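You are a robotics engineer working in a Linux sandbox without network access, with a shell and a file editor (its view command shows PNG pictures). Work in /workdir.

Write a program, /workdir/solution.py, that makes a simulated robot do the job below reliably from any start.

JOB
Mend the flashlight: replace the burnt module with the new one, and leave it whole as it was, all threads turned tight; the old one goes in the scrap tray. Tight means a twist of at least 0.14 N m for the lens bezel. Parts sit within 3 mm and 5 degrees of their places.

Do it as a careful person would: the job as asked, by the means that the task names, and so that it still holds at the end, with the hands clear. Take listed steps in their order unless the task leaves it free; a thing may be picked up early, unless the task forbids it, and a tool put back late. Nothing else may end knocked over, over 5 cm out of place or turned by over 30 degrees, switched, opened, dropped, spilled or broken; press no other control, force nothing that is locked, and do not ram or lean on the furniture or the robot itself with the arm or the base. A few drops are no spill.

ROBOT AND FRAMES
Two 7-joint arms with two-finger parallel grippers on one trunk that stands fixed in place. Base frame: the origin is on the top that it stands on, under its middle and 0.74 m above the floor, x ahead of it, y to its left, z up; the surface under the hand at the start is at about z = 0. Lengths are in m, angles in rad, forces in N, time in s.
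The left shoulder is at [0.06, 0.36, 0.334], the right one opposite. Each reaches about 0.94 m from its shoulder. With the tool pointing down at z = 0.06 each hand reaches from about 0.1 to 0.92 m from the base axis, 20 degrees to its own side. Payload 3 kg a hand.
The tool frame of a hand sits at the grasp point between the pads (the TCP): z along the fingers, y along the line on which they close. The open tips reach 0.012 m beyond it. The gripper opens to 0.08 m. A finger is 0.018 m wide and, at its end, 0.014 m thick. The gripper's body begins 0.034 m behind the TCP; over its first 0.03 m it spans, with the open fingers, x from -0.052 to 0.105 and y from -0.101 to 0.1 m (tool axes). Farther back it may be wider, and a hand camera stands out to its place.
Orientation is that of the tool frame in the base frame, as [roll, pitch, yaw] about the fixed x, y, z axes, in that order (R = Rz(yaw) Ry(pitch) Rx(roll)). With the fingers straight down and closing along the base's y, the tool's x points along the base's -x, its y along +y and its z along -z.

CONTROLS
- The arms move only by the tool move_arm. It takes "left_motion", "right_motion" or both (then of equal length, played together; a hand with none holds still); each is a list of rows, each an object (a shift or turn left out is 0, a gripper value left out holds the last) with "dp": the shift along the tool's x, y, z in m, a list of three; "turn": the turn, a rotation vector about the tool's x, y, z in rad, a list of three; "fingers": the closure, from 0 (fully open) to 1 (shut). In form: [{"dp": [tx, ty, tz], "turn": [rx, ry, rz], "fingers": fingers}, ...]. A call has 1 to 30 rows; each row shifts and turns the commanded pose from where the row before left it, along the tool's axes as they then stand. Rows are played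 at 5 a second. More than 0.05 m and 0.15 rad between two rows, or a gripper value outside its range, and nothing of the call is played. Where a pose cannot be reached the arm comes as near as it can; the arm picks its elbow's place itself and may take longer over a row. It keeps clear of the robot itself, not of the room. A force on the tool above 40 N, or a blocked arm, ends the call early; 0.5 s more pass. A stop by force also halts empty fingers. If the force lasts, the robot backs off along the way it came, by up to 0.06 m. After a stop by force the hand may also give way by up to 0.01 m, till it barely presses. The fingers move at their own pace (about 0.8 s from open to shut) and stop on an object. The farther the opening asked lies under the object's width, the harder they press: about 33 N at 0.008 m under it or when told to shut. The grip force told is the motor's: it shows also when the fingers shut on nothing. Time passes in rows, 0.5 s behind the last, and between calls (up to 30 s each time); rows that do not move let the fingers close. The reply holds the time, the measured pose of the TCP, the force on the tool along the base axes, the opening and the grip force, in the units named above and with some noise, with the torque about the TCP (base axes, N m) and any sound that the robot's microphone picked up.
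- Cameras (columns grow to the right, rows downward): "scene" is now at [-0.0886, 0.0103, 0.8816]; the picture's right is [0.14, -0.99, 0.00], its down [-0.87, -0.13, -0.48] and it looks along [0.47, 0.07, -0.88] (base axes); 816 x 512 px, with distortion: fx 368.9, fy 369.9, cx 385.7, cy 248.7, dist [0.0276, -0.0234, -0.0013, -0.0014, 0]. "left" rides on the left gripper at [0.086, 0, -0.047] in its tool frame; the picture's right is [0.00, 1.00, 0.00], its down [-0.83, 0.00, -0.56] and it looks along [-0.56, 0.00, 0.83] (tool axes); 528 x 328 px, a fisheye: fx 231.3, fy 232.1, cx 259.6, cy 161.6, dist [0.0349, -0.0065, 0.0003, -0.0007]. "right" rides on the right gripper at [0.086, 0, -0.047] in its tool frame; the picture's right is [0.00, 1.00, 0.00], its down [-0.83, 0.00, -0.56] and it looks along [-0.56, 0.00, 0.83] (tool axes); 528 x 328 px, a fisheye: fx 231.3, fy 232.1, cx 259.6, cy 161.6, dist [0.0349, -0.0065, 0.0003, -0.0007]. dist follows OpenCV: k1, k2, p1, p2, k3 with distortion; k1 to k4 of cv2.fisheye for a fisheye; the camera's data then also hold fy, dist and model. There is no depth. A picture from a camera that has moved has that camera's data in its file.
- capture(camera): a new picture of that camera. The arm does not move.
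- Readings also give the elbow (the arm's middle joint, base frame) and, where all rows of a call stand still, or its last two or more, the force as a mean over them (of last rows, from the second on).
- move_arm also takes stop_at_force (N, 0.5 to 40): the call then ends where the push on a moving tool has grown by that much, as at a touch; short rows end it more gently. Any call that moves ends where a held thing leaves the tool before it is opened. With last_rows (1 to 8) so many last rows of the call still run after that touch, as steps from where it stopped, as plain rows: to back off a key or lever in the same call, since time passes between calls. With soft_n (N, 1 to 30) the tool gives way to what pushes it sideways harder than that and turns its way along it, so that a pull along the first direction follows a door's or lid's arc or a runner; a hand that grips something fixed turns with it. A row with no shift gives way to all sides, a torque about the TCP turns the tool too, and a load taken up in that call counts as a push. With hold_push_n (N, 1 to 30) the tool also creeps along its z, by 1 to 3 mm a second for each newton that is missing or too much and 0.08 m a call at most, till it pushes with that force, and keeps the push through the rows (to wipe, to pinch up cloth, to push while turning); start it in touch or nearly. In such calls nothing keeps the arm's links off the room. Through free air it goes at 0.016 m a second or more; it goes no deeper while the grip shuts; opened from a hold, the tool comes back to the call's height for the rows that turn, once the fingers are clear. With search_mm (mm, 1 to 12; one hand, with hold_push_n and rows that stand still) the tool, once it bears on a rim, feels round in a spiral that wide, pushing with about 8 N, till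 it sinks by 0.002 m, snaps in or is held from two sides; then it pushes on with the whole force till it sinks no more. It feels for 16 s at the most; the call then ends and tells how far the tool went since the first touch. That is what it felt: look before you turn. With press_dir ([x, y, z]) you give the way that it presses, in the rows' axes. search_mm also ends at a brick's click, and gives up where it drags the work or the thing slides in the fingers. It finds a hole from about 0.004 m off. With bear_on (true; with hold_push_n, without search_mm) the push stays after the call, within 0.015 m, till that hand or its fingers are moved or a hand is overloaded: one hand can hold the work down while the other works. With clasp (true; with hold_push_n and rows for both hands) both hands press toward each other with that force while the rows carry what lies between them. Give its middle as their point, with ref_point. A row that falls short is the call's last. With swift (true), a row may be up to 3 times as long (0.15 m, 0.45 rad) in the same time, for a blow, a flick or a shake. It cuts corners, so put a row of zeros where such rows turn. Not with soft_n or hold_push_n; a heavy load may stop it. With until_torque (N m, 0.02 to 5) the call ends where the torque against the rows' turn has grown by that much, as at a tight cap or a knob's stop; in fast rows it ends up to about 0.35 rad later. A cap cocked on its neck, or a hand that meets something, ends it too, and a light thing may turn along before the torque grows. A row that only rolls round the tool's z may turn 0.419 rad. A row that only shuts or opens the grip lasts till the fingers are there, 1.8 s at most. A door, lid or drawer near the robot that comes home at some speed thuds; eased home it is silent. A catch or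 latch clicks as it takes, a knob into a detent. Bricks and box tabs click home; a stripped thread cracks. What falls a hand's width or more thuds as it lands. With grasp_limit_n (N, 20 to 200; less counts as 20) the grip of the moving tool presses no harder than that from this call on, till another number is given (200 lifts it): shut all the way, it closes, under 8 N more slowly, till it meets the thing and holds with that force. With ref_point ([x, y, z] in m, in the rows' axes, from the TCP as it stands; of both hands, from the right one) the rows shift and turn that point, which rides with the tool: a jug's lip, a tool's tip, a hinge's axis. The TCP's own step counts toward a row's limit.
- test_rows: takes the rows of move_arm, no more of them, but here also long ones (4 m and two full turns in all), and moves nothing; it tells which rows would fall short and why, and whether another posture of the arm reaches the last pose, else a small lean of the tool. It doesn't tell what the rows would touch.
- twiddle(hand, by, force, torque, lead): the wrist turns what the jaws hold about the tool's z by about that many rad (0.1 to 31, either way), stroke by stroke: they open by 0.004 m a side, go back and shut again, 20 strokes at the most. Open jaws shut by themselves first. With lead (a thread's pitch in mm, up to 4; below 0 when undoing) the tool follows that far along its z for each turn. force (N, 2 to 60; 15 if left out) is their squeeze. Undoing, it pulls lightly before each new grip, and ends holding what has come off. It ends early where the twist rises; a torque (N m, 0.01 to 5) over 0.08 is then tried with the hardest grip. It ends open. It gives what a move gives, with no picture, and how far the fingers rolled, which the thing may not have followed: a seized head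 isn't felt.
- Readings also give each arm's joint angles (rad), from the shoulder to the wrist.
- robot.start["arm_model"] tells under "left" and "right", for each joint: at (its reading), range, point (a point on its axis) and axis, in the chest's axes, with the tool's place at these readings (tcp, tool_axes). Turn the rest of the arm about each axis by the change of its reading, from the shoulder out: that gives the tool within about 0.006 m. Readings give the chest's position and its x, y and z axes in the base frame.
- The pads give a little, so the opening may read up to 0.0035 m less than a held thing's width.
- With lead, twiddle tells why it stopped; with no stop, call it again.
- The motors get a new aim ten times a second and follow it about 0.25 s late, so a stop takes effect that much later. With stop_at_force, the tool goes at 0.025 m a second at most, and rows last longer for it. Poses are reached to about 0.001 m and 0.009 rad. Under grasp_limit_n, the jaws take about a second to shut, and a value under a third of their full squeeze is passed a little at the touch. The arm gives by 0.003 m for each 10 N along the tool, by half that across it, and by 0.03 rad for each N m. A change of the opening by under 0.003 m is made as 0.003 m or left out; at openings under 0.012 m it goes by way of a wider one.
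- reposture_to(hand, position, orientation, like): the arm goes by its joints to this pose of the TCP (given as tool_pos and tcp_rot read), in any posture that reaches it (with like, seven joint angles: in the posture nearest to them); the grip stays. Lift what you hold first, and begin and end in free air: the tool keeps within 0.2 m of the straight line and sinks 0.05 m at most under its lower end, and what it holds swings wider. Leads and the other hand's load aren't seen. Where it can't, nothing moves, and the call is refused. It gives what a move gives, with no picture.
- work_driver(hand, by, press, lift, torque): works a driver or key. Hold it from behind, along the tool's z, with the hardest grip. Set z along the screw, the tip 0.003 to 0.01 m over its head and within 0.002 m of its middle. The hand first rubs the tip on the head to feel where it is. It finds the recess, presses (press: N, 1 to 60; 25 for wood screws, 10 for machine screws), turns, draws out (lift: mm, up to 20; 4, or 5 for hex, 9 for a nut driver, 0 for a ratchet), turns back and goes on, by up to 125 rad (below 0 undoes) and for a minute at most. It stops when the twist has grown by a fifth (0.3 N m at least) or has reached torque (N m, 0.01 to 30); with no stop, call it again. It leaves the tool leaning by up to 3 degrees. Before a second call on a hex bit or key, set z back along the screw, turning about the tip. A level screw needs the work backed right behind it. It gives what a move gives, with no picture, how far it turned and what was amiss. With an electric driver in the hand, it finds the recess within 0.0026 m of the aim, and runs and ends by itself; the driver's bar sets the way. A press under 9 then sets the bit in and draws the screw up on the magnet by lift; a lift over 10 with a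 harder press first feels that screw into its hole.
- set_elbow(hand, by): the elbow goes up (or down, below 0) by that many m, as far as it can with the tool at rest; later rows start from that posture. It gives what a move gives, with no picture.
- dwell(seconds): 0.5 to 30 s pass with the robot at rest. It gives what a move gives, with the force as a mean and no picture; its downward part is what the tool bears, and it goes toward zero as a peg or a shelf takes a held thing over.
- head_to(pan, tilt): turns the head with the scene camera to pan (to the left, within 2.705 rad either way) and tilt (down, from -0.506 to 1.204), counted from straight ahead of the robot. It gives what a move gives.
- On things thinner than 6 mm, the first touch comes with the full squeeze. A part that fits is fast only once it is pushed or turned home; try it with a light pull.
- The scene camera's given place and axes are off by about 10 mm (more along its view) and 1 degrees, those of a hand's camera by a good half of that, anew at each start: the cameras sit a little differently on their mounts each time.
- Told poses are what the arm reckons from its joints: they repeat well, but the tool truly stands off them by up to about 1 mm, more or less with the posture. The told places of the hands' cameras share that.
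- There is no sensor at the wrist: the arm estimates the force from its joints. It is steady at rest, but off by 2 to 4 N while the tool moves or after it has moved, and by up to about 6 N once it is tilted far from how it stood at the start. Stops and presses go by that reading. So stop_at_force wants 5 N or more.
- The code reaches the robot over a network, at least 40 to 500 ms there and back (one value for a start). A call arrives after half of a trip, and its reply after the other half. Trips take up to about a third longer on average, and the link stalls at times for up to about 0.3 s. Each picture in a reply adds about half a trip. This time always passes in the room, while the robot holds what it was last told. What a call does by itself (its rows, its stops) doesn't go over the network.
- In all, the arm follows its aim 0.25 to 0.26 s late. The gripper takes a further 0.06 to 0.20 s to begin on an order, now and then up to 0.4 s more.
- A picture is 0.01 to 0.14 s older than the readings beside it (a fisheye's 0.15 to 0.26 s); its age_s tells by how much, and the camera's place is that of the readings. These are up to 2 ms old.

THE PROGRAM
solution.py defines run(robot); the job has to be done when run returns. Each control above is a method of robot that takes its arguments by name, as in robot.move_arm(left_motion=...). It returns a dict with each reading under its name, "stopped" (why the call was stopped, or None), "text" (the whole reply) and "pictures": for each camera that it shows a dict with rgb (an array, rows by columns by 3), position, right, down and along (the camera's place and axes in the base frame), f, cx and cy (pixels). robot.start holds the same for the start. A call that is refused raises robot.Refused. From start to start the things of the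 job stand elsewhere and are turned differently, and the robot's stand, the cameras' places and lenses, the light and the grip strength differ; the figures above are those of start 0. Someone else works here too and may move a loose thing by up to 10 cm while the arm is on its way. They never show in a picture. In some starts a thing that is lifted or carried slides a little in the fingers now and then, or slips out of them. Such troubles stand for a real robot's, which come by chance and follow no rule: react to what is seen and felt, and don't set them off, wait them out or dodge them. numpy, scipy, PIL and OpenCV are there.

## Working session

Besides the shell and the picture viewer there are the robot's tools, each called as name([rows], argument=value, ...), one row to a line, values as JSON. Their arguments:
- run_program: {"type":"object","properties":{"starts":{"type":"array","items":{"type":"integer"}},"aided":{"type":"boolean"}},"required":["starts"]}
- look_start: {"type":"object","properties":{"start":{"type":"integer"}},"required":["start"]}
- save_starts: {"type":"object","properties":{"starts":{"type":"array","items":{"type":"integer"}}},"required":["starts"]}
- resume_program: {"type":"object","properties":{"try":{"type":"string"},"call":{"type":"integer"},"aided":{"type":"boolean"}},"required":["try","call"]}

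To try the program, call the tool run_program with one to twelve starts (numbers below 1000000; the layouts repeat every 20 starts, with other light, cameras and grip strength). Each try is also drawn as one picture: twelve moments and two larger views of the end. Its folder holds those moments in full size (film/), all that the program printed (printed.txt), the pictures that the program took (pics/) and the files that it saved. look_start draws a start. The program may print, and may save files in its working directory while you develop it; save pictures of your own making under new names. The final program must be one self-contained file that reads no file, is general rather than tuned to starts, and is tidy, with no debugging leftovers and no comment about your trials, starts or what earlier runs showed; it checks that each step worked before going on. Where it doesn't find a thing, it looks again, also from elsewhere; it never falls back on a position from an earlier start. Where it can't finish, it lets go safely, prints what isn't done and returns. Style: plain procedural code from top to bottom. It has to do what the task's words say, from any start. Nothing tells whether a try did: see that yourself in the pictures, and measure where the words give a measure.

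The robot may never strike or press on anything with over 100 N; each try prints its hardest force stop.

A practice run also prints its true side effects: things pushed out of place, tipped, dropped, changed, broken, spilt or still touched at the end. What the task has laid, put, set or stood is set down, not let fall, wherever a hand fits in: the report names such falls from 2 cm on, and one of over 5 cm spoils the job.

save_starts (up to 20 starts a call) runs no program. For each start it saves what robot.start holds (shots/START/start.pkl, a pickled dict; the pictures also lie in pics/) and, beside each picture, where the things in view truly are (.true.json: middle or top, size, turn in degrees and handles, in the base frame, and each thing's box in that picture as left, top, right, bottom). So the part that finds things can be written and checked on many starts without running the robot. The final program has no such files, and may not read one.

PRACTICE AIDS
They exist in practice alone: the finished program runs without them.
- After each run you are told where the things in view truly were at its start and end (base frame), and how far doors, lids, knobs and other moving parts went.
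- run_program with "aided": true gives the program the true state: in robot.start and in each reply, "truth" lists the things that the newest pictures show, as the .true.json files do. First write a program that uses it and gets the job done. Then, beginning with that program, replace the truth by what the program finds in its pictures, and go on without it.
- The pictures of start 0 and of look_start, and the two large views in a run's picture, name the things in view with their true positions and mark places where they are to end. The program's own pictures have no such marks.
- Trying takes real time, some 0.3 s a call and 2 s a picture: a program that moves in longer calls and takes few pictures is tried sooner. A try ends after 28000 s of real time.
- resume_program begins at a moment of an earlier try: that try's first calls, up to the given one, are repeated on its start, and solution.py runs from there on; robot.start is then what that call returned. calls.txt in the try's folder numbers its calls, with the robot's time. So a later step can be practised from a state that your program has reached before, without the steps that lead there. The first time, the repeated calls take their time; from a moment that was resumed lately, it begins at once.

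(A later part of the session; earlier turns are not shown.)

View /workdir/my/s1.png

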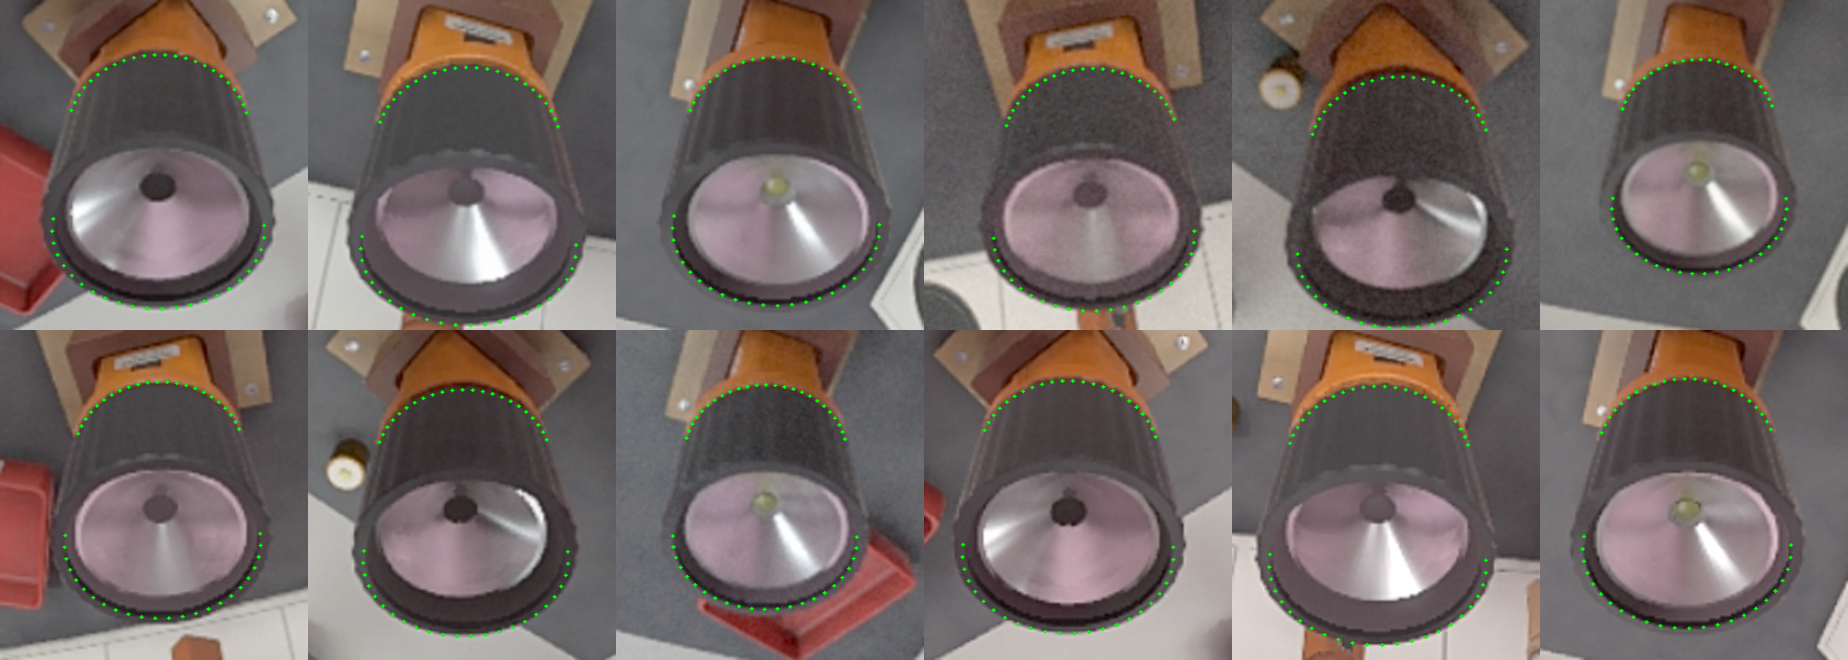

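```bash
cd /workdir/dev; ls -la; for f in p0_dev.py p1_head.py p2_motion.py p3_plan.py; do echo "#### $f"; cat $f; done
```

```text
total 192
drwxr-xr-x 2 agent agent 4096 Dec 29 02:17 .
drwxr-xr-x 8 agent agent 4096 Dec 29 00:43 ..
-rw-r--r-- 1 agent agent 2764 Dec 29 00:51 base.py
-rw-r--r-- 1 agent agent 2055 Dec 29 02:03 cal1.py
-rw-r--r-- 1 agent agent  549 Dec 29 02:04 cal2.py
-rw-r--r-- 1 agent agent 2224 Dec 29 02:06 cal3.py
-rw-r--r-- 1 agent agent  961 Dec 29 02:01 data.py
-rw-r--r-- 1 agent agent  796 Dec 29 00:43 e1.py
-rw-r--r-- 1 agent agent 2281 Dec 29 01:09 e10.py
-rw-r--r-- 1 agent agent  735 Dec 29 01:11 e11.py
-rw-r--r-- 1 agent agent  707 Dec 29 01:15 e12.py
-rw-r--r-- 1 agent agent  909 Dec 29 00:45 e2.py
-rw-r--r-- 1 agent agent  616 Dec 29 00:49 e3.py
-rw-r--r-- 1 agent agent 1297 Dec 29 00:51 e4.py
-rw-r--r-- 1 agent agent  404 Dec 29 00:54 e5.py
-rw-r--r-- 1 agent agent  981 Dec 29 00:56 e6.py
-rw-r--r-- 1 agent agent 1822 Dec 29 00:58 e7.py
-rw-r--r-- 1 agent agent 2627 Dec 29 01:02 e8.py
-rw-r--r-- 1 agent agent  889 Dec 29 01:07 e9.py
-rw-r--r-- 1 agent agent 1043 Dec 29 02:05 ev1.py
-rw-r--r-- 1 agent agent 1644 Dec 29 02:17 ev10.py
-rw-r--r-- 1 agent agent 3012 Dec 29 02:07 ev2.py
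-rw-r--r-- 1 agent agent 1235 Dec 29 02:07 ev3.py
-rw-r--r-- 1 agent agent 1287 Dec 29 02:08 ev4.py
-rw-r--r-- 1 agent agent 1288 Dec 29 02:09 ev5.py
-rw-r--r-- 1 agent agent 2001 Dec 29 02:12 ev6.py
-rw-r--r-- 1 agent agent 1588 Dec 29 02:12 ev7.py
-rw-r--r-- 1 agent agent 1984 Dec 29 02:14 ev8.py
-rw-r--r-- 1 agent agent  810 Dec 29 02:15 ev9.py
-rw-r--r-- 1 agent agent 1105 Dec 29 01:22 geo.py
-rw-r--r-- 1 agent agent 4655 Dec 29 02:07 mounts.pkl
-rw-r--r-- 1 agent agent 1174 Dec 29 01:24 p0_dev.py
-rw-r--r-- 1 agent agent 1649 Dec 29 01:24 p1_head.py
-rw-r--r-- 1 agent agent 4653 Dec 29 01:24 p2_motion.py
-rw-r--r-- 1 agent agent 7098 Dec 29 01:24 p3_plan.py
-rw-r--r-- 1 agent agent 2051 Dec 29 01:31 p4_truth.py
-rw-r--r-- 1 agent agent 6514 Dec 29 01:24 p5_task_aided.py
-rw-r--r-- 1 agent agent 1295 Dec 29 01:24 plantest.py
-rw-r--r-- 1 agent agent 5966 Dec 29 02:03 q2_vision.py
-rw-r--r-- 1 agent agent 2269 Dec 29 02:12 q2b_models.py
-rw-r--r-- 1 agent agent  545 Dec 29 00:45 sheet.py
-rw-r--r-- 1 agent agent 1105 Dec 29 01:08 v1.py
-rw-r--r-- 1 agent agent  956 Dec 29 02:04 vlib.py
#### p0_dev.py
import pickle as _pk
_log = open("log.txt", "w")
def dev(*a):
    _log.write(" ".join(str(x) for x in a) + "\n"); _log.flush()
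def log_move(job, hand):
    r = job.reading
    extra = [l for l in r["text"].split("\n") if not l.startswith(("left_", "right_", "chest", "head", "t:", "left joints", "right joints", "stops so far", "stopped"))]
    dev("   mv", hand[0], r["t"], r[hand + "_tool_pos"], "F", r[hand + "_force"], "Mz", r[hand + "_moment"][2], "w", r[hand + "_gripper_width"], "q", [round(q, 1) for q in r[hand + "_joint angles"]], ("STOP " + r["stopped"][:90]) if r["stopped"] else "", ("NOTE %s" % extra) if extra else "")
def record(job, camera, tag, r):
    with open("meta.pkl", "ab") as f:
        _pk.dump({"camera": camera, "tag": tag, "truth": r.get("truth"), "pic": {k: v for k, v in r["pictures"][camera].items() if k != "rgb"},
                  "read": {k: v for k, v in job.reading.items() if k not in ("pictures", "truth", "text", "arm_model")}}, f)
    dev("  pic", camera, tag, " | ".join("%s %s %s" % (t["name"][:4], t["centre"], t["tilt"]) for t in r.get("truth") or [] if t["name"] in ("lens bezel", "reflector", "burnt module", "new module")))
#### p1_head.py
"""Mends a flashlight: bezel and reflector off, burnt module to the scrap tray, new module in, all back on and tight."""
import math
from types import SimpleNamespace

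import cv2
import numpy as np
from scipy.optimize import least_squares
from scipy.spatial.transform import Rotation

HANDS = ("left", "right")
SHOULDER = {"left": np.array([0.06, 0.36]), "right": np.array([0.06, -0.36])}
SIDE = {"left": 1.0, "right": -1.0}
UP = np.array([0.0, 0.0, 1.0])

MAT_Z, TRAY_FLOOR_Z, TRAY_RIM_Z = 0.002, 0.006, 0.030
TRAY_HALF = np.array([0.060, 0.050])
NECK_Z = 0.130
TRAVEL_Z, REST_Z = 0.225, 0.40
LEAFLET_LEAN, LEAFLET_LENGTH, LEAFLET_WIDTH = 0.52, 0.31, 0.42

# seat: height of the part's middle on the flashlight; grip: TCP above that middle; gap: opening to take it with
PARTS = {
    "bezel": SimpleNamespace(radius=0.028, height=0.043, seat=0.146, grip=0.0065, gap=0.080),
    "reflector": SimpleNamespace(radius=0.022, height=0.028, seat=0.144, grip=0.004, gap=0.068),
    "burnt module": SimpleNamespace(radius=0.011, height=0.022, seat=0.131, grip=0.0125, gap=0.044),
    "new module": SimpleNamespace(radius=0.011, height=0.022, seat=0.131, grip=0.0125, gap=0.044),
}
THREAD_PITCH, THREAD_TURNS, TIGHT_TORQUE = 0.0015, 3.0, 0.35
WRIST_SWING = 2.3


class Unfinished(Exception):
    """A step did not work, even after trying again."""


def wrap(angle):
    return (angle + math.pi) % (2 * math.pi) - math.pi


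def unit(vector):
    return vector / np.linalg.norm(vector, axis=-1, keepdims=True)


def spin(angle):
    return Rotation.from_euler("z", angle).as_matrix()


def at_height(point, z):
    return np.array([point[0], point[1], z])


#### p2_motion.py
# ---------------------------------------------------------------- moving the hands

def tool_axes(yaw, lean=0.0):
    """Fingers down, hand camera toward the robot at yaw 0; a lean above 0 raises the camera."""
    return spin(yaw) @ np.diag([-1.0, 1.0, -1.0]) @ Rotation.from_euler("y", lean).as_matrix()


def tool_pose(job, hand):
    axes = Rotation.from_euler("xyz", job.reading[hand + "_tcp_rot"]).as_matrix()
    return np.array(job.reading[hand + "_tool_pos"], float), axes


def yaw_and_lean(axes):
    return math.atan2(-axes[0, 1], axes[1, 1]), math.atan2(axes[2, 0], -axes[2, 2])


def middle_yaw(hand, point):
    """The yaw that puts the last joint in the middle of its range when the hand is at this point."""
    dx, dy = np.asarray(point)[:2] - SHOULDER[hand]
    return math.atan2(dy, dx) - SIDE[hand] * math.pi / 4


def play(job, hand, rows, **options):
    """Plays the rows; returns why they were stopped, or None."""
    for first in range(0, len(rows), 30):
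        job.reading = job.robot.move_arm(**{hand + "_motion": rows[first:first + 30]}, **options)
        log_move(job, hand)  # DEV
        if job.reading["stopped"]:
            return job.reading["stopped"]
    return None


def rows_to(job, hand, target, yaw, lean, step, turn, start=None):
    """Rows along a straight line that ease in and out and never take the wrist through its end stop."""
    position, axes = start or tool_pose(job, hand)
    yaw_now, lean_now = yaw_and_lean(axes)
    wrist_now, wrist = wrap(yaw_now - middle_yaw(hand, position)), wrap(yaw - middle_yaw(hand, target))
    sweep = wrist + middle_yaw(hand, target) - wrist_now - middle_yaw(hand, position)
    way = np.asarray(target, float) - position
    count = max(1, math.ceil(max(np.linalg.norm(way) / step, (abs(sweep) + abs(lean - lean_now)) / turn)))
    pace = np.array([0.3, 0.7] + [1.0] * (count - 2) + [0.7, 0.3] if count > 2 else [1.0] * count)
    rows, done = [], 0.0
    for share in pace / pace.sum():
        done += share
        after = tool_axes(yaw_now + done * sweep, lean_now + done * (lean - lean_now))
        rows.append({"dp": (axes.T @ way * share).tolist(),
                     "turn": Rotation.from_matrix(axes.T @ after).as_rotvec().tolist()})
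        axes = after
    return rows


def move(job, hand, target, yaw, lean=0.0, step=0.035, turn=0.12, **options):
    return play(job, hand, rows_to(job, hand, target, yaw, lean, step, turn), **options)


def miss(job, hand, target):
    return np.linalg.norm(tool_pose(job, hand)[0] - target)


def settle(job, hand, target, yaw, lean=0.0):
    """Takes out what a move has left over."""
    for _ in range(2):
        if miss(job, hand, target) > 0.0004:
            move(job, hand, target, yaw, lean, step=0.005)


def set_gap(job, hand, gap, **options):
    play(job, hand, [{"fingers": min(1.0, max(0.0, 1.0 - gap / 0.08))}], **options)


def holds(job, hand, name):
    width = job.reading[hand + "_gripper_width"]
    return abs(width - 2 * PARTS[name].radius + 0.001) < 0.003 and job.reading[hand + "_finger_force"] > 8


def rise(job, hand, z):
    """Backs off along the fingers if the hand leans near the table, then goes straight up."""
    position, axes = tool_pose(job, hand)
    yaw, lean = yaw_and_lean(axes)
    stopped = None
    if abs(lean) > 0.1 and position[2] < 0.07:
        position = position - axes[:, 2] * (0.09 - position[2]) / math.cos(lean)
        stopped = move(job, hand, position, yaw, lean, step=0.02)
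    if not stopped and position[2] < z - 0.005:
        stopped = move(job, hand, at_height(position, z), yaw, lean, step=0.025)
    return stopped


def rest(job, hand):
    place = np.array([0.40, SIDE[hand] * 0.58, REST_Z])
    if miss(job, hand, place) < 0.02:
        return
    rise(job, hand, 0.33)
    yaw = middle_yaw(hand, place)
    move(job, hand, at_height(tool_pose(job, hand)[0] * 0.5 + place * 0.5, REST_Z), yaw, step=0.045)
    move(job, hand, place, yaw, step=0.045)


def travel(job, hand, target, yaw, lean=0.0):
    """Goes to a pose over the top of everything on the mat, with the other hand out of the way."""
    rest(job, HANDS[1 - HANDS.index(hand)])
    position, axes = tool_pose(job, hand)
    if abs(position[1]) > 0.45:
        move(job, hand, [0.42, SIDE[hand] * 0.22, 0.37], middle_yaw(hand, target) + 0.5 * wrap(yaw - middle_yaw(hand, target)), step=0.045)
    stopped = rise(job, hand, TRAVEL_Z)
    if not stopped:
        stopped = move(job, hand, at_height(target, max(TRAVEL_Z, target[2])), yaw, lean)
    if not stopped and target[2] < TRAVEL_Z:
        stopped = move(job, hand, target, yaw, lean, step=0.025)
    return stopped


#### p3_plan.py
# ---------------------------------------------------------------- finding room for a hand

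def box_points(low, high, spacing=0.012):
    lines = [np.linspace(a, b, max(2, math.ceil((b - a) / spacing) + 1)) for a, b in zip(low, high)]
    points = np.stack(np.meshgrid(*lines), -1).reshape(-1, 3)
    return points[np.any(np.isclose(points, low) | np.isclose(points, high), axis=1)]


def ring_points(radius, heights, count=20):
    angles = np.linspace(0, 2 * math.pi, count, endpoint=False)
    return np.array([[radius * math.cos(a), radius * math.sin(a), z] for z in heights for a in angles])


HAND_BODY = np.vstack([
    box_points([-0.022, -0.102, -0.105], [0.022, 0.102, -0.034], 0.018),    # palm
    box_points([-0.053, -0.017, -0.082], [-0.028, 0.017, -0.043]),          # box on the palm's back
    box_points([0.072, -0.018, -0.080], [0.110, 0.018, -0.042]),            # camera
    box_points([0.020, -0.006, -0.095], [0.075, 0.006, -0.065], 0.02),      # its stalk
    box_points([-0.035, -0.090, -0.140], [0.035, -0.040, -0.105], 0.025),   # grip on the flange
    ring_points(0.046, [-0.095, -0.12, -0.145, -0.17, -0.20, -0.23])])      # flange and wrist


def finger_points(gap):
    finger = np.vstack([box_points([-0.009, gap / 2, -0.006], [0.009, gap / 2 + 0.014, 0.012], 0.009),
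                        box_points([-0.011, gap / 2 + 0.015, -0.034], [0.011, gap / 2 + 0.03, -0.02])])
    return np.vstack([finger, finger * [1, -1, 1]])


def obstacles(job, without):
    """What stands on the table, as boxes (middle, axes, half sizes, radius by which the sides are rounded out)."""
    lamp, turned = job.lamp, spin(job.holder_yaw)
    top = max([NECK_Z] + [job.parts[name].middle[2] + PARTS[name].height / 2
                          for name in job.parts if name != without and on_lamp(job, name)])
    boxes = [(at_height(lamp, 0.006), turned, [0.043, 0.056, 0.006], 0.0),
             (at_height(lamp, 0.030), turned, [0.028, 0.034, 0.031], 0.0),
             (at_height(lamp, 0.070), turned, [0.018, 0.023, 0.040], 0.0),
             (at_height(lamp, (0.104 + top) / 2), turned, [0.0, 0.0, (top - 0.104) / 2], 0.028)]
    tray, turned = at_height(job.tray.middle, TRAY_RIM_Z / 2), spin(job.tray.yaw)
    for k in (0, 1):
        half = np.append(TRAY_HALF, TRAY_RIM_Z / 2)
        half[k] = 0.002
        boxes += [(tray + sign * turned[:, k] * (TRAY_HALF[k] - 0.002), turned, half, 0.0) for sign in (-1, 1)]
    if job.leaflet:
        axes = spin(job.leaflet.yaw) @ Rotation.from_euler("y", LEAFLET_LEAN).as_matrix()
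        middle = at_height(job.leaflet.foot, 0.0) + axes @ [0.05, 0.0, LEAFLET_LENGTH / 2]
        boxes.append((middle, axes, [0.05, LEAFLET_WIDTH / 2, LEAFLET_LENGTH / 2], 0.0))
    for name, part in job.parts.items():
        if name != without and not on_lamp(job, name):
            boxes.append((part.middle, frame_round(part.axis), [0.0, 0.0, PARTS[name].height / 2], PARTS[name].radius))
    return boxes


def frame_round(axis):
    side = unit(np.cross(axis, [1.0, 0.0, 0.0] if abs(axis[0]) < 0.7 else UP))
    return np.column_stack([np.cross(side, axis), side, axis])


def distances(points, boxes):
    nearest = np.full(points.shape[:-1], np.inf)
    for middle, axes, half, radius in boxes:
        beyond = np.abs((points - middle) @ axes) - half
        flat = np.linalg.norm(np.maximum(beyond[..., :2], 0), axis=-1) + np.minimum(beyond[..., :2].max(-1), 0) - radius
        gap = np.hypot(np.maximum(flat, 0), np.maximum(beyond[..., 2], 0)) + np.minimum(np.maximum(flat, beyond[..., 2]), 0)
        nearest = np.minimum(nearest, gap)
    return nearest


def room(boxes, hand, tcp, yaw, lean, gap):
    """The least distance between the hand and the things on its way down to this pose."""
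    axes = tool_axes(yaw, lean)
    back = -axes[:, 2] * max(0.0, 0.09 - tcp[2]) / math.cos(lean)
    way = np.array([tcp, tcp + back / 3, tcp + back * 2 / 3, tcp + back, tcp + back + 0.04 * UP])
    inward = unit(at_height(SHOULDER[hand] - tcp[:2], 0.0))
    body = way[:, None] + HAND_BODY @ axes.T
    fingers = way[:, None] + finger_points(gap) @ axes.T
    wrist = way - 0.207 * axes[:, 2] + 0.088 * inward
    least = min(distances(body, boxes).min(), body[..., 2].min() - MAT_Z, distances(wrist, boxes).min() - 0.07)
    return min(least, 3 * distances(fingers, boxes).min())


def reach_cost(hand, tcp, yaw, lean):
    wrist = tcp - 0.207 * tool_axes(yaw, lean)[:, 2]
    span = np.linalg.norm(wrist[:2] - SHOULDER[hand])
    twist = abs(wrap(yaw - middle_yaw(hand, tcp)))
    return (0.05 * max(0.0, 0.44 - span) + 0.5 * max(0.0, 0.345 - span) + 0.3 * max(0.0, span - 0.70)
            + 0.001 * twist + 0.1 * max(0.0, twist - WRIST_SWING))


def best_pose(job, hand, name, poses):
    """Of the poses (tcp, yaw, lean), the one with most room that the arm reaches with ease."""
    boxes = obstacles(job, name)
    best = None
    for tcp, yaw, lean in poses:
        cost = reach_cost(hand, tcp, yaw, lean) + 0.02 * abs(lean)
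        if best is None or 0.03 - cost > best.merit:
            free = room(boxes, hand, tcp, yaw, lean, PARTS[name].gap)
            if best is None or min(free, 0.03) - cost > best.merit:
                best = SimpleNamespace(hand=hand, tcp=tcp, yaw=yaw, lean=lean, room=free, merit=min(free, 0.03) - cost)
    return best


YAWS = np.radians(np.arange(0, 360, 10))


def grip_point(name, middle, lean):
    """Where the TCP takes an upright part; leaning fingers reach lower, so they take it higher up."""
    return middle + UP * (PARTS[name].grip + 0.012 * (math.cos(lean) - 1) + 0.009 * abs(math.sin(lean)))


def plan_grasp(job, hand, name):
    middle = job.parts[name].middle
    leans = [0.0] if on_lamp(job, name) else [0.0, -0.15, 0.15, -0.3, 0.3, -0.44, 0.45]
    return best_pose(job, hand, name, [(grip_point(name, middle, lean), yaw, lean) for lean in leans for yaw in YAWS])


def plan_release(job, hand, name, middle, lean):
    return best_pose(job, hand, name, [(grip_point(name, middle, lean), yaw, lean) for yaw in YAWS])


def on_lamp(job, name):
    middle = job.parts[name].middle
    return middle[2] > 0.1 and np.linalg.norm(middle[:2] - job.lamp) < 0.04


def in_tray(job, point, margin=0.0):
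    return bool(np.all(np.abs(spin(job.tray.yaw)[:2, :2].T @ (point[:2] - job.tray.middle)) < TRAY_HALF - margin))


def free_spot(job, name):
    """A place on the bare mat, away from everything, that both hands or at least one reach well."""
    grid = job.lamp + np.stack(np.meshgrid(np.arange(-0.12, 0.25, 0.01), np.arange(-0.25, 0.251, 0.01)), -1).reshape(-1, 2)
    boxes = obstacles(job, name)
    points = np.column_stack([grid, np.full(len(grid), 0.02)])
    merit = np.minimum(distances(points, boxes), 0.10) + np.minimum(mat_margin(job, grid), 0.08)
    merit -= 0.1 * np.linalg.norm(grid - job.lamp, axis=1)
    merit -= [1.0 if in_tray(job, point) else 0.0 for point in grid]
    for hand in HANDS:
        merit -= 0.05 * np.maximum(0.0, 0.36 - np.linalg.norm(grid - SHOULDER[hand], axis=1))
    return at_height(grid[np.argmax(merit)], MAT_Z + PARTS[name].height / 2)
```

```bash
cd /workdir/dev; for f in p4_truth.py p5_task_aided.py q2_vision.py q2b_models.py; do echo "#### $f"; cat $f; done
```

```text
#### p4_truth.py
TRUE = {"bezel": "lens bezel", "reflector": "reflector", "burnt module": "burnt module", "new module": "new module"}
def truth(job, name):
    for t in job.truth:
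        if t["name"] == name and not (name == "scrap tray" and "top" not in t):
            return t
def picture(job, camera, tag):
    r = job.robot.capture(camera=camera)
    job.truth = r["truth"]
    record(job, camera, tag, r)
    t = truth(job, "scrap tray")
    if t: job.tray = SimpleNamespace(middle=np.array(t["top"][:2]), yaw=math.radians(t["yaw"]))
    for name in PARTS:
        t = truth(job, TRUE[name])
        if t:
            job.parts[name] = SimpleNamespace(middle=np.array(t["centre"]), axis=UP, tilt=t["tilt"])
def mat_margin(job, grid):
    d = grid - job.lamp
    return np.minimum(d[:, 0] + 0.13, 0.27 - np.abs(d[:, 1]))
def survey(job):
    picture(job, "scene", "scene")
    job.lamp = job.parts["bezel"].middle[:2].copy()
    job.holder_yaw = 0.0
    job.truth = job.robot.start["truth"]
    for name in PARTS:
        if name not in job.parts:
            t = truth(job, TRUE[name])
            job.parts[name] = SimpleNamespace(middle=np.array(t["centre"]) if t else at_height(job.lamp, PARTS[name].seat), axis=UP, tilt=0)
    t = truth(job, "flashlight leaflet")
    yaw = math.radians(t["yaw"] + 90)
    job.leaflet = SimpleNamespace(foot=np.array(t["centre"][:2]) - 0.0965 * np.array([math.cos(yaw), math.sin(yaw)]), yaw=yaw)
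    rng = np.random.default_rng()
    guess = job.lamp + rng.normal(0, 0.004, 2)
    for hand in sorted(HANDS, key=lambda h: np.linalg.norm(job.lamp - SHOULDER[h])):
        mid = middle_yaw(hand, job.lamp)
        for off, z, yaw in [((0.03, SIDE[hand] * -0.06), 0.33, 0.0), ((0, 0), 0.21, mid + SIDE[hand] * 2.1), ((0, 0), 0.21, mid), ((0, 0), 0.21, mid - SIDE[hand] * 2.1), ((0.02, -SIDE[hand] * 0.07), 0.30, mid - SIDE[hand] * 1.2)]:
            target = at_height(guess + off, z)
            if z > 0.32: travel(job, hand, target, yaw)
            else: move(job, hand, target, yaw)
            picture(job, hand, "calib")
#### p5_task_aided.py
def roll(job, hand, by, z, per, **options):
    """Turns the hand about its own axis (clockwise from above if by is above 0) while it goes to the height z."""
    count = math.ceil(abs(by) / per)
    drop = tool_pose(job, hand)[0][2] - z
    return play(job, hand, [{"dp": [0.0, 0.0, drop / count], "turn": [0.0, 0.0, by / count]}] * count, **options)


def wrist_angle(job, hand):
    position, axes = tool_pose(job, hand)
    return wrap(yaw_and_lean(axes)[0] - middle_yaw(hand, position))


def regrip(job, hand, wrist, z):
    set_gap(job, hand, 0.072)
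    roll(job, hand, wrist_angle(job, hand) - wrist + 1e-6, z, 0.4)
    settle(job, hand, at_height(job.lamp, z), middle_yaw(hand, job.lamp) + wrist)
    set_gap(job, hand, 0.0)


def unscrew(job, hand):
    z = 0.148
    yaw = middle_yaw(hand, job.lamp) - 2.05
    set_gap(job, hand, 0.08)
    travel(job, hand, at_height(job.lamp, 0.21), yaw)
    picture(job, hand, "hover whole")
    move(job, hand, at_height(job.lamp, z), yaw, step=0.012)
    for stroke in range(5):
        regrip(job, hand, -2.05, z)
        z = min(z + THREAD_PITCH * 4.1 / 2 / math.pi, 0.1525)
        roll(job, hand, -4.1, z, 0.3)
    set_gap(job, hand, 0.08)
    rise(job, hand, 0.21)
    picture(job, hand, "loose")


def screw(job, hand):
    z = tool_pose(job, hand)[0][2]
    turned = 0.0
    for stroke in range(8):
        before = wrist_angle(job, hand)
        by = min(before + 2.05, 2.9 if turned > 13.5 else 4.2)
        if by > 0.3:
            stopped = roll(job, hand, by, z - THREAD_PITCH * by / 2 / math.pi, 0.1 if turned > 13.5 else 0.25, until_torque=0.4)
            turned += before - wrist_angle(job, hand)
            z -= THREAD_PITCH * (before - wrist_angle(job, hand)) / 2 / math.pi
            dev("turned", round(turned, 2), stopped)
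            if stopped:
                break
        regrip(job, hand, 2.05, z)
    set_gap(job, hand, 0.072)
    zero = job.reading[hand + "_moment"][2]
    set_gap(job, hand, 0.0)
    for _ in range(12):
        roll(job, hand, 0.015, z, 0.015)
        if job.reading[hand + "_moment"][2] - zero > TIGHT_TORQUE:
            break
    dev("tight", job.reading[hand + "_moment"][2] - zero)
    set_gap(job, hand, 0.08)
    rise(job, hand, 0.21)
    picture(job, hand, "done")


def goal_point(job, name, goal):
    if goal == "lamp":
        return at_height(job.lamp, PARTS[name].seat)
    if goal == "tray":
        return at_height(job.tray.middle, TRAY_FLOOR_Z + PARTS[name].height / 2)
    return free_spot(job, name)


def above(pose, distance):
    return pose.tcp - tool_axes(pose.yaw, pose.lean)[:, 2] * distance if pose.tcp[2] < 0.1 else pose.tcp + UP * distance


def bring(job, name, goal):
    for attempt in range(6):
        target = goal_point(job, name, goal)
        plans = []
        for hand in HANDS:
            grasp = plan_grasp(job, hand, name)
            release = plan_release(job, hand, name, target, grasp.lean)
            plans.append((min(grasp.merit, release.merit) + 0.2 * (grasp.merit + release.merit) + 0.003 * (hand == job.hand), grasp, release))
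        _, grasp, release = max(plans, key=lambda p: p[0])
        hand = job.hand = grasp.hand
        dev("BRING", name, goal, hand, "tilt", job.parts[name].tilt, "grasp", grasp.tcp.round(3), round(grasp.yaw, 2), grasp.lean, round(grasp.room, 3), "release", release.tcp.round(3), round(release.yaw, 2), round(release.room, 3))
        if job.parts[name].tilt > 20:
            picture(job, "scene", "toppled")
            raise Unfinished("toppled")
        set_gap(job, hand, PARTS[name].gap)
        was = job.parts[name].middle
        travel(job, hand, above(grasp, 0.065), grasp.yaw, grasp.lean)
        picture(job, hand, "hover " + name)
        if np.linalg.norm(job.parts[name].middle - was) > 0.004:
            dev("MOVED", name, was, job.parts[name].middle)
            continue
        move(job, hand, above(grasp, 0.025), grasp.yaw, grasp.lean, step=0.015)
        if move(job, hand, grasp.tcp, grasp.yaw, grasp.lean, step=0.005, stop_at_force=10):
            dev("BUMP")
        settle(job, hand, grasp.tcp, grasp.yaw, grasp.lean)
        set_gap(job, hand, 0.0)
        picture(job, hand, "gripped " + name)
        inhand = tool_pose(job, hand)[1].T @ (job.parts[name].middle - tool_pose(job, hand)[0])
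        lost = not holds(job, hand, name) or travel(job, hand, above(release, 0.045 if name == "bezel" else 0.035), release.yaw, release.lean) or not holds(job, hand, name)
        if lost:
            dev("LOST", name, "at", tool_pose(job, hand)[0])
            set_gap(job, hand, 0.08)
            picture(job, hand, "lost " + name)
            rise(job, hand, TRAVEL_Z)
            picture(job, hand, "lost " + name)
            dev("LANDED", name, job.parts[name].middle, job.parts[name].tilt)
            continue
        picture(job, hand, "held " + name)
        p, R = tool_pose(job, hand)
        now = R.T @ (job.parts[name].middle - p)
        if np.linalg.norm(now - inhand) > 0.0018 or job.parts[name].tilt > 1:
            dev("SLID", name, (now - inhand).round(4), job.parts[name].tilt)
        target = goal_point(job, name, goal) if goal != "mat" else target
        release.tcp = target - R @ now if np.linalg.norm(now - inhand) > 0.0018 else grip_point(name, target, release.lean)
        settle(job, hand, above(release, 0.03), release.yaw, release.lean)
        stopped = move(job, hand, release.tcp - 0.005 * UP, release.yaw, release.lean, step=0.003, stop_at_force=6)
        dev("DOWN", name, round(tool_pose(job, hand)[0][2] - release.tcp[2], 4), bool(stopped))
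        if name == "bezel" and goal == "lamp":
            screw(job, hand)
            return
        set_gap(job, hand, PARTS[name].gap)
        move(job, hand, above(release, 0.065), release.yaw, release.lean, step=0.02)
        picture(job, hand, "placed " + name)
        return
    raise Unfinished(name)


def run(robot):
    job = SimpleNamespace(robot=robot, reading=robot.start, parts={}, leaflet=None, tray=None)
    try:
        for hand in HANDS:
            rest(job, hand)
        survey(job)
        job.hand = max(HANDS, key=lambda h: np.linalg.norm(job.lamp - SHOULDER[h]))
        unscrew(job, job.hand)
        for name, goal in [("bezel", "mat"), ("reflector", "mat"), ("burnt module", "tray"), ("new module", "lamp"), ("reflector", "lamp"), ("bezel", "lamp")]:
            bring(job, name, goal)
    except Unfinished as e:
        print("not done", e)
    for hand in HANDS:
        rest(job, hand)
#### q2_vision.py
# ---------------------------------------------------------------- outlines of the things

LIGHT, BLUE, WARM, RED = np.array([[1, 1, 1], [0, 0, 3], [3, 0, -3], [3, -3, 0]]) / 3


def edge(points, normals, near, far, tint):
    """An edge seen from above, at the height near where it faces the camera and far where it faces away.
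    A height of None leaves that side out. The tint is the colour that grows across it toward the inside."""
    heights = [math.nan if z is None else z for z in (near, far)]
    return np.column_stack([points, normals, np.tile([*heights, *tint], (len(points), 1))])


def ring(radius, near, far, tint, count=40):
    angles = np.linspace(0, 2 * math.pi, count, endpoint=False)
    normals = np.column_stack([np.cos(angles), np.sin(angles)])
    return edge(radius * normals, normals, near, far, tint)


def rectangle(half, near, far, tint):
    normals = np.repeat([[1, 0], [0, 1], [-1, 0], [0, -1]], 14, axis=0)
    along = np.tile(np.linspace(-0.85, 0.85, 14), 4)[:, None] * normals[:, ::-1]
    return edge((normals + along) * half, normals, near, far, tint)


# ---------------------------------------------------------------- finding outlines in pictures

def make_view(picture, mount=np.zeros(6)):
    """A picture with its camera's pose, put right by the mount's shift and turn."""
    axes = np.column_stack([picture["right"], picture["down"], picture["along"]])
    rgb = picture.setdefault("smooth", cv2.GaussianBlur(picture["rgb"].astype(np.float32), (0, 0), 0.8))
    return SimpleNamespace(picture=picture, rgb=rgb, eye=picture["position"] + axes @ mount[:3],
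                           axes=axes @ Rotation.from_rotvec(mount[3:]).as_matrix())


def project(view, points):
    picture, k = view.picture, view.picture["dist"]
    x, y, z = np.moveaxis((points - view.eye) @ view.axes, -1, 0)
    radius = np.hypot(x, y) + 1e-9
    angle = np.arctan2(radius, z)
    if picture["model"] == "fisheye":
        scale = angle * np.polyval([*k[::-1], 1], angle ** 2) / radius
    else:
        scale = np.polyval([k[4], k[1], k[0], 1], (radius / z) ** 2) / z
    scale = np.where(angle < 1.08, scale, np.nan)
    return np.stack([picture["cx"] + picture["f"] * scale * x, picture["cy"] + picture["fy"] * scale * y], -1)


def colours(view, pixels):
    """The colours at these pixels, NaN outside the picture."""
    rows, columns = np.nan_to_num(pixels[..., 1], nan=-9), np.nan_to_num(pixels[..., 0], nan=-9)
    return np.stack([map_coordinates(view.rgb[..., k], [rows, columns], order=1, cval=np.nan) for k in range(3)], -1)


def lay_out(view, outline, places):
    """The outline's points and outward normals in the room, for each place (x, y, z, yaw)."""
    places = np.asarray(places, float)[..., None, :]
    turn = np.exp(1j * places[..., 3])
    flat = (outline[:, 0] + 1j * outline[:, 1]) * turn + places[..., 0] + 1j * places[..., 1]
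    normal = (outline[:, 2] + 1j * outline[:, 3]) * turn
    facing = (np.conj(normal) * (view.eye[0] + 1j * view.eye[1] - flat)).real > 0
    z = places[..., 2] + np.where(facing, outline[:, 4], outline[:, 5])
    return np.stack([flat.real, flat.imag, z], -1), np.stack([normal.real, normal.imag, 0 * normal.real], -1)


def contrast(inner, outer, outline):
    return ((inner - outer) * outline[:, 6:]).sum(-1) / ((inner + outer).mean(-1) + 20)


def match(view, outline, places, width=0.002):
    """How well the outline shows at each place: 1 if all of it stands out, about 0 if none of it does."""
    points, normals = lay_out(view, outline, places)
    inner, outer = (colours(view, project(view, points + side * width * normals)) for side in (-1, 1))
    return np.nan_to_num(np.clip(contrast(inner, outer, outline), -1, 1)).sum(-1) / np.isfinite(points[..., 2]).sum(-1)


def search(view, outline, middle, span, step=0.003, yaws=(0.0,), allowed=None):
    """The best place for the outline within span of the middle (x, y, z)."""
    shifts = np.arange(-span, span + step / 2, step)
    places = np.stack(np.meshgrid(middle[0] + shifts, middle[1] + shifts, [middle[2]], yaws), -1).reshape(-1, 4)
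    if allowed:
        places = places[allowed(places)]
    chunks = np.array_split(places, len(places) // 4000 + 1)
    return places[np.argmax(np.concatenate([match(view, outline[::2], chunk, 0.8 * step) for chunk in chunks]))]


def trace(view, outline, place, reach):
    """Finds the edge within reach (pixels) of each point of the outline; gives the pixels and the ways across."""
    points, normals = lay_out(view, outline, place)
    pixels = project(view, points)
    along = unit(project(view, points + 0.001 * np.cross(UP, normals)) - pixels)
    across = along[:, ::-1] * [1, -1]
    across *= np.sign((across * (project(view, points + 0.001 * normals) - pixels)).sum(-1))[:, None]
    steps = np.arange(-reach - 1, reach + 1.1, 0.25)
    profile = colours(view, pixels + steps[:, None, None] * across)
    fall = np.nan_to_num(((profile[:-8] - profile[8:]) * outline[:, 6:]).sum(-1))
    best, each = fall.argmax(0), np.arange(len(outline))
    clear = (contrast(profile[best, each], profile[best + 8, each], outline) > 0.3) & (best > 0) & (best < len(fall) - 1)
    return np.where(clear[:, None], pixels + steps[best + 4, None] * across, np.nan), across


def misfit(view, outline, place, traced):
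    pixels, across = traced
    return np.nan_to_num(((project(view, lay_out(view, outline, place)[0]) - pixels) * across).sum(-1))


def fit(view, outline, place, free=(0, 1)):
    """Moves the free entries of the place until the outline lies on its edges."""
    place, ways = np.array(place, float), np.eye(4)[list(free)] * [0.001, 0.001, 0.001, 0.02]
    for reach in (5, 3, 2):
        traced = trace(view, outline, place, reach)
        place += least_squares(lambda by: np.append(misfit(view, outline, place + by @ ways, traced), 0.1 * by),
                               np.zeros(len(ways)), loss="cauchy", f_scale=0.3 * reach).x @ ways
    return place
#### q2b_models.py
HOLDER = rectangle([0.0423, 0.0552], 0.006, 0.0106, 5 * WARM)
HEAD = np.vstack([ring(0.0222, None, 0.1565, 5 * LIGHT), ring(0.0265, 0.117, None, -3 * WARM)])
COLLAR = ring(0.028, None, 0.119, 3 * WARM)
TRAY = rectangle(TRAY_HALF, MAT_Z, TRAY_RIM_Z, 2 * RED)
OUTLINES = {
    "bezel": np.vstack([ring(0.0272, -0.0222, None, -10 * LIGHT, 60), ring(0.0242, 0.021, 0.0212, -12 * LIGHT), ring(0.0275, 0.0212, None, 15 * LIGHT)]),
    "reflector": np.vstack([ring(0.022, 0.014, 0.014, 4 * LIGHT), ring(0.0045, 0.001, 0.001, -3 * LIGHT, 12)]),
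    "burnt module": ring(0.0107, -0.0102, 0.010, -3 * RED),
    "new module": np.vstack([ring(0.0092, 0.0113, 0.0113, 3 * BLUE), ring(0.0035, 0.012, 0.012, 5 * WARM, 16), ring(0.0108, -0.0103, None, 4 * WARM, 16)]),
}
MOUNT_SPREAD = np.array([0.004, 0.004, 0.010, 0.01, 0.01, 0.01])


def solve_mount(pictures, lamp, yaw):
    """The camera's shift and turn on its mount and the lamp's place that best explain all these pictures of it."""
    def place(unknown):
        return [*(lamp + 0.01 * unknown[6:8]), 0.0, yaw + 0.1 * unknown[8]]

    def misfits(unknown):
        views = [make_view(picture, MOUNT_SPREAD * unknown[:6]) for picture in pictures]
        return np.concatenate([0.3 * unknown] + [misfit(view, outline, place(unknown), edges)
                                                for view, pair in zip(views, traced) for outline, edges in zip((HEAD, HOLDER), pair)])

    unknown, traced = np.zeros(9), []
    for view in map(make_view, pictures):
        head = fit(view, HEAD, search(view, HEAD, at_height(lamp, 0.0), 0.024, 0.002), (0, 1, 2))
        holder = fit(view, HOLDER, search(view, HOLDER, at_height(lamp, 0.0), 0.024, yaws=[yaw]), (0, 1, 2, 3))
        traced.append([trace(view, HEAD, head, 3), trace(view, HOLDER, holder, 3)])
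    for scale in (3.0, 1.0, 0.5):
        unknown = least_squares(misfits, unknown, loss="cauchy", f_scale=scale).x
        views = [make_view(picture, MOUNT_SPREAD * unknown[:6]) for picture in pictures]
        traced = [[trace(view, outline, place(unknown), 3) for outline in (HEAD, HOLDER)] for view in views]
    quality = np.median([match(view, HEAD, place(unknown), 0.001) for view in views])
    return MOUNT_SPREAD * unknown[:6], np.array(place(unknown)), quality
```

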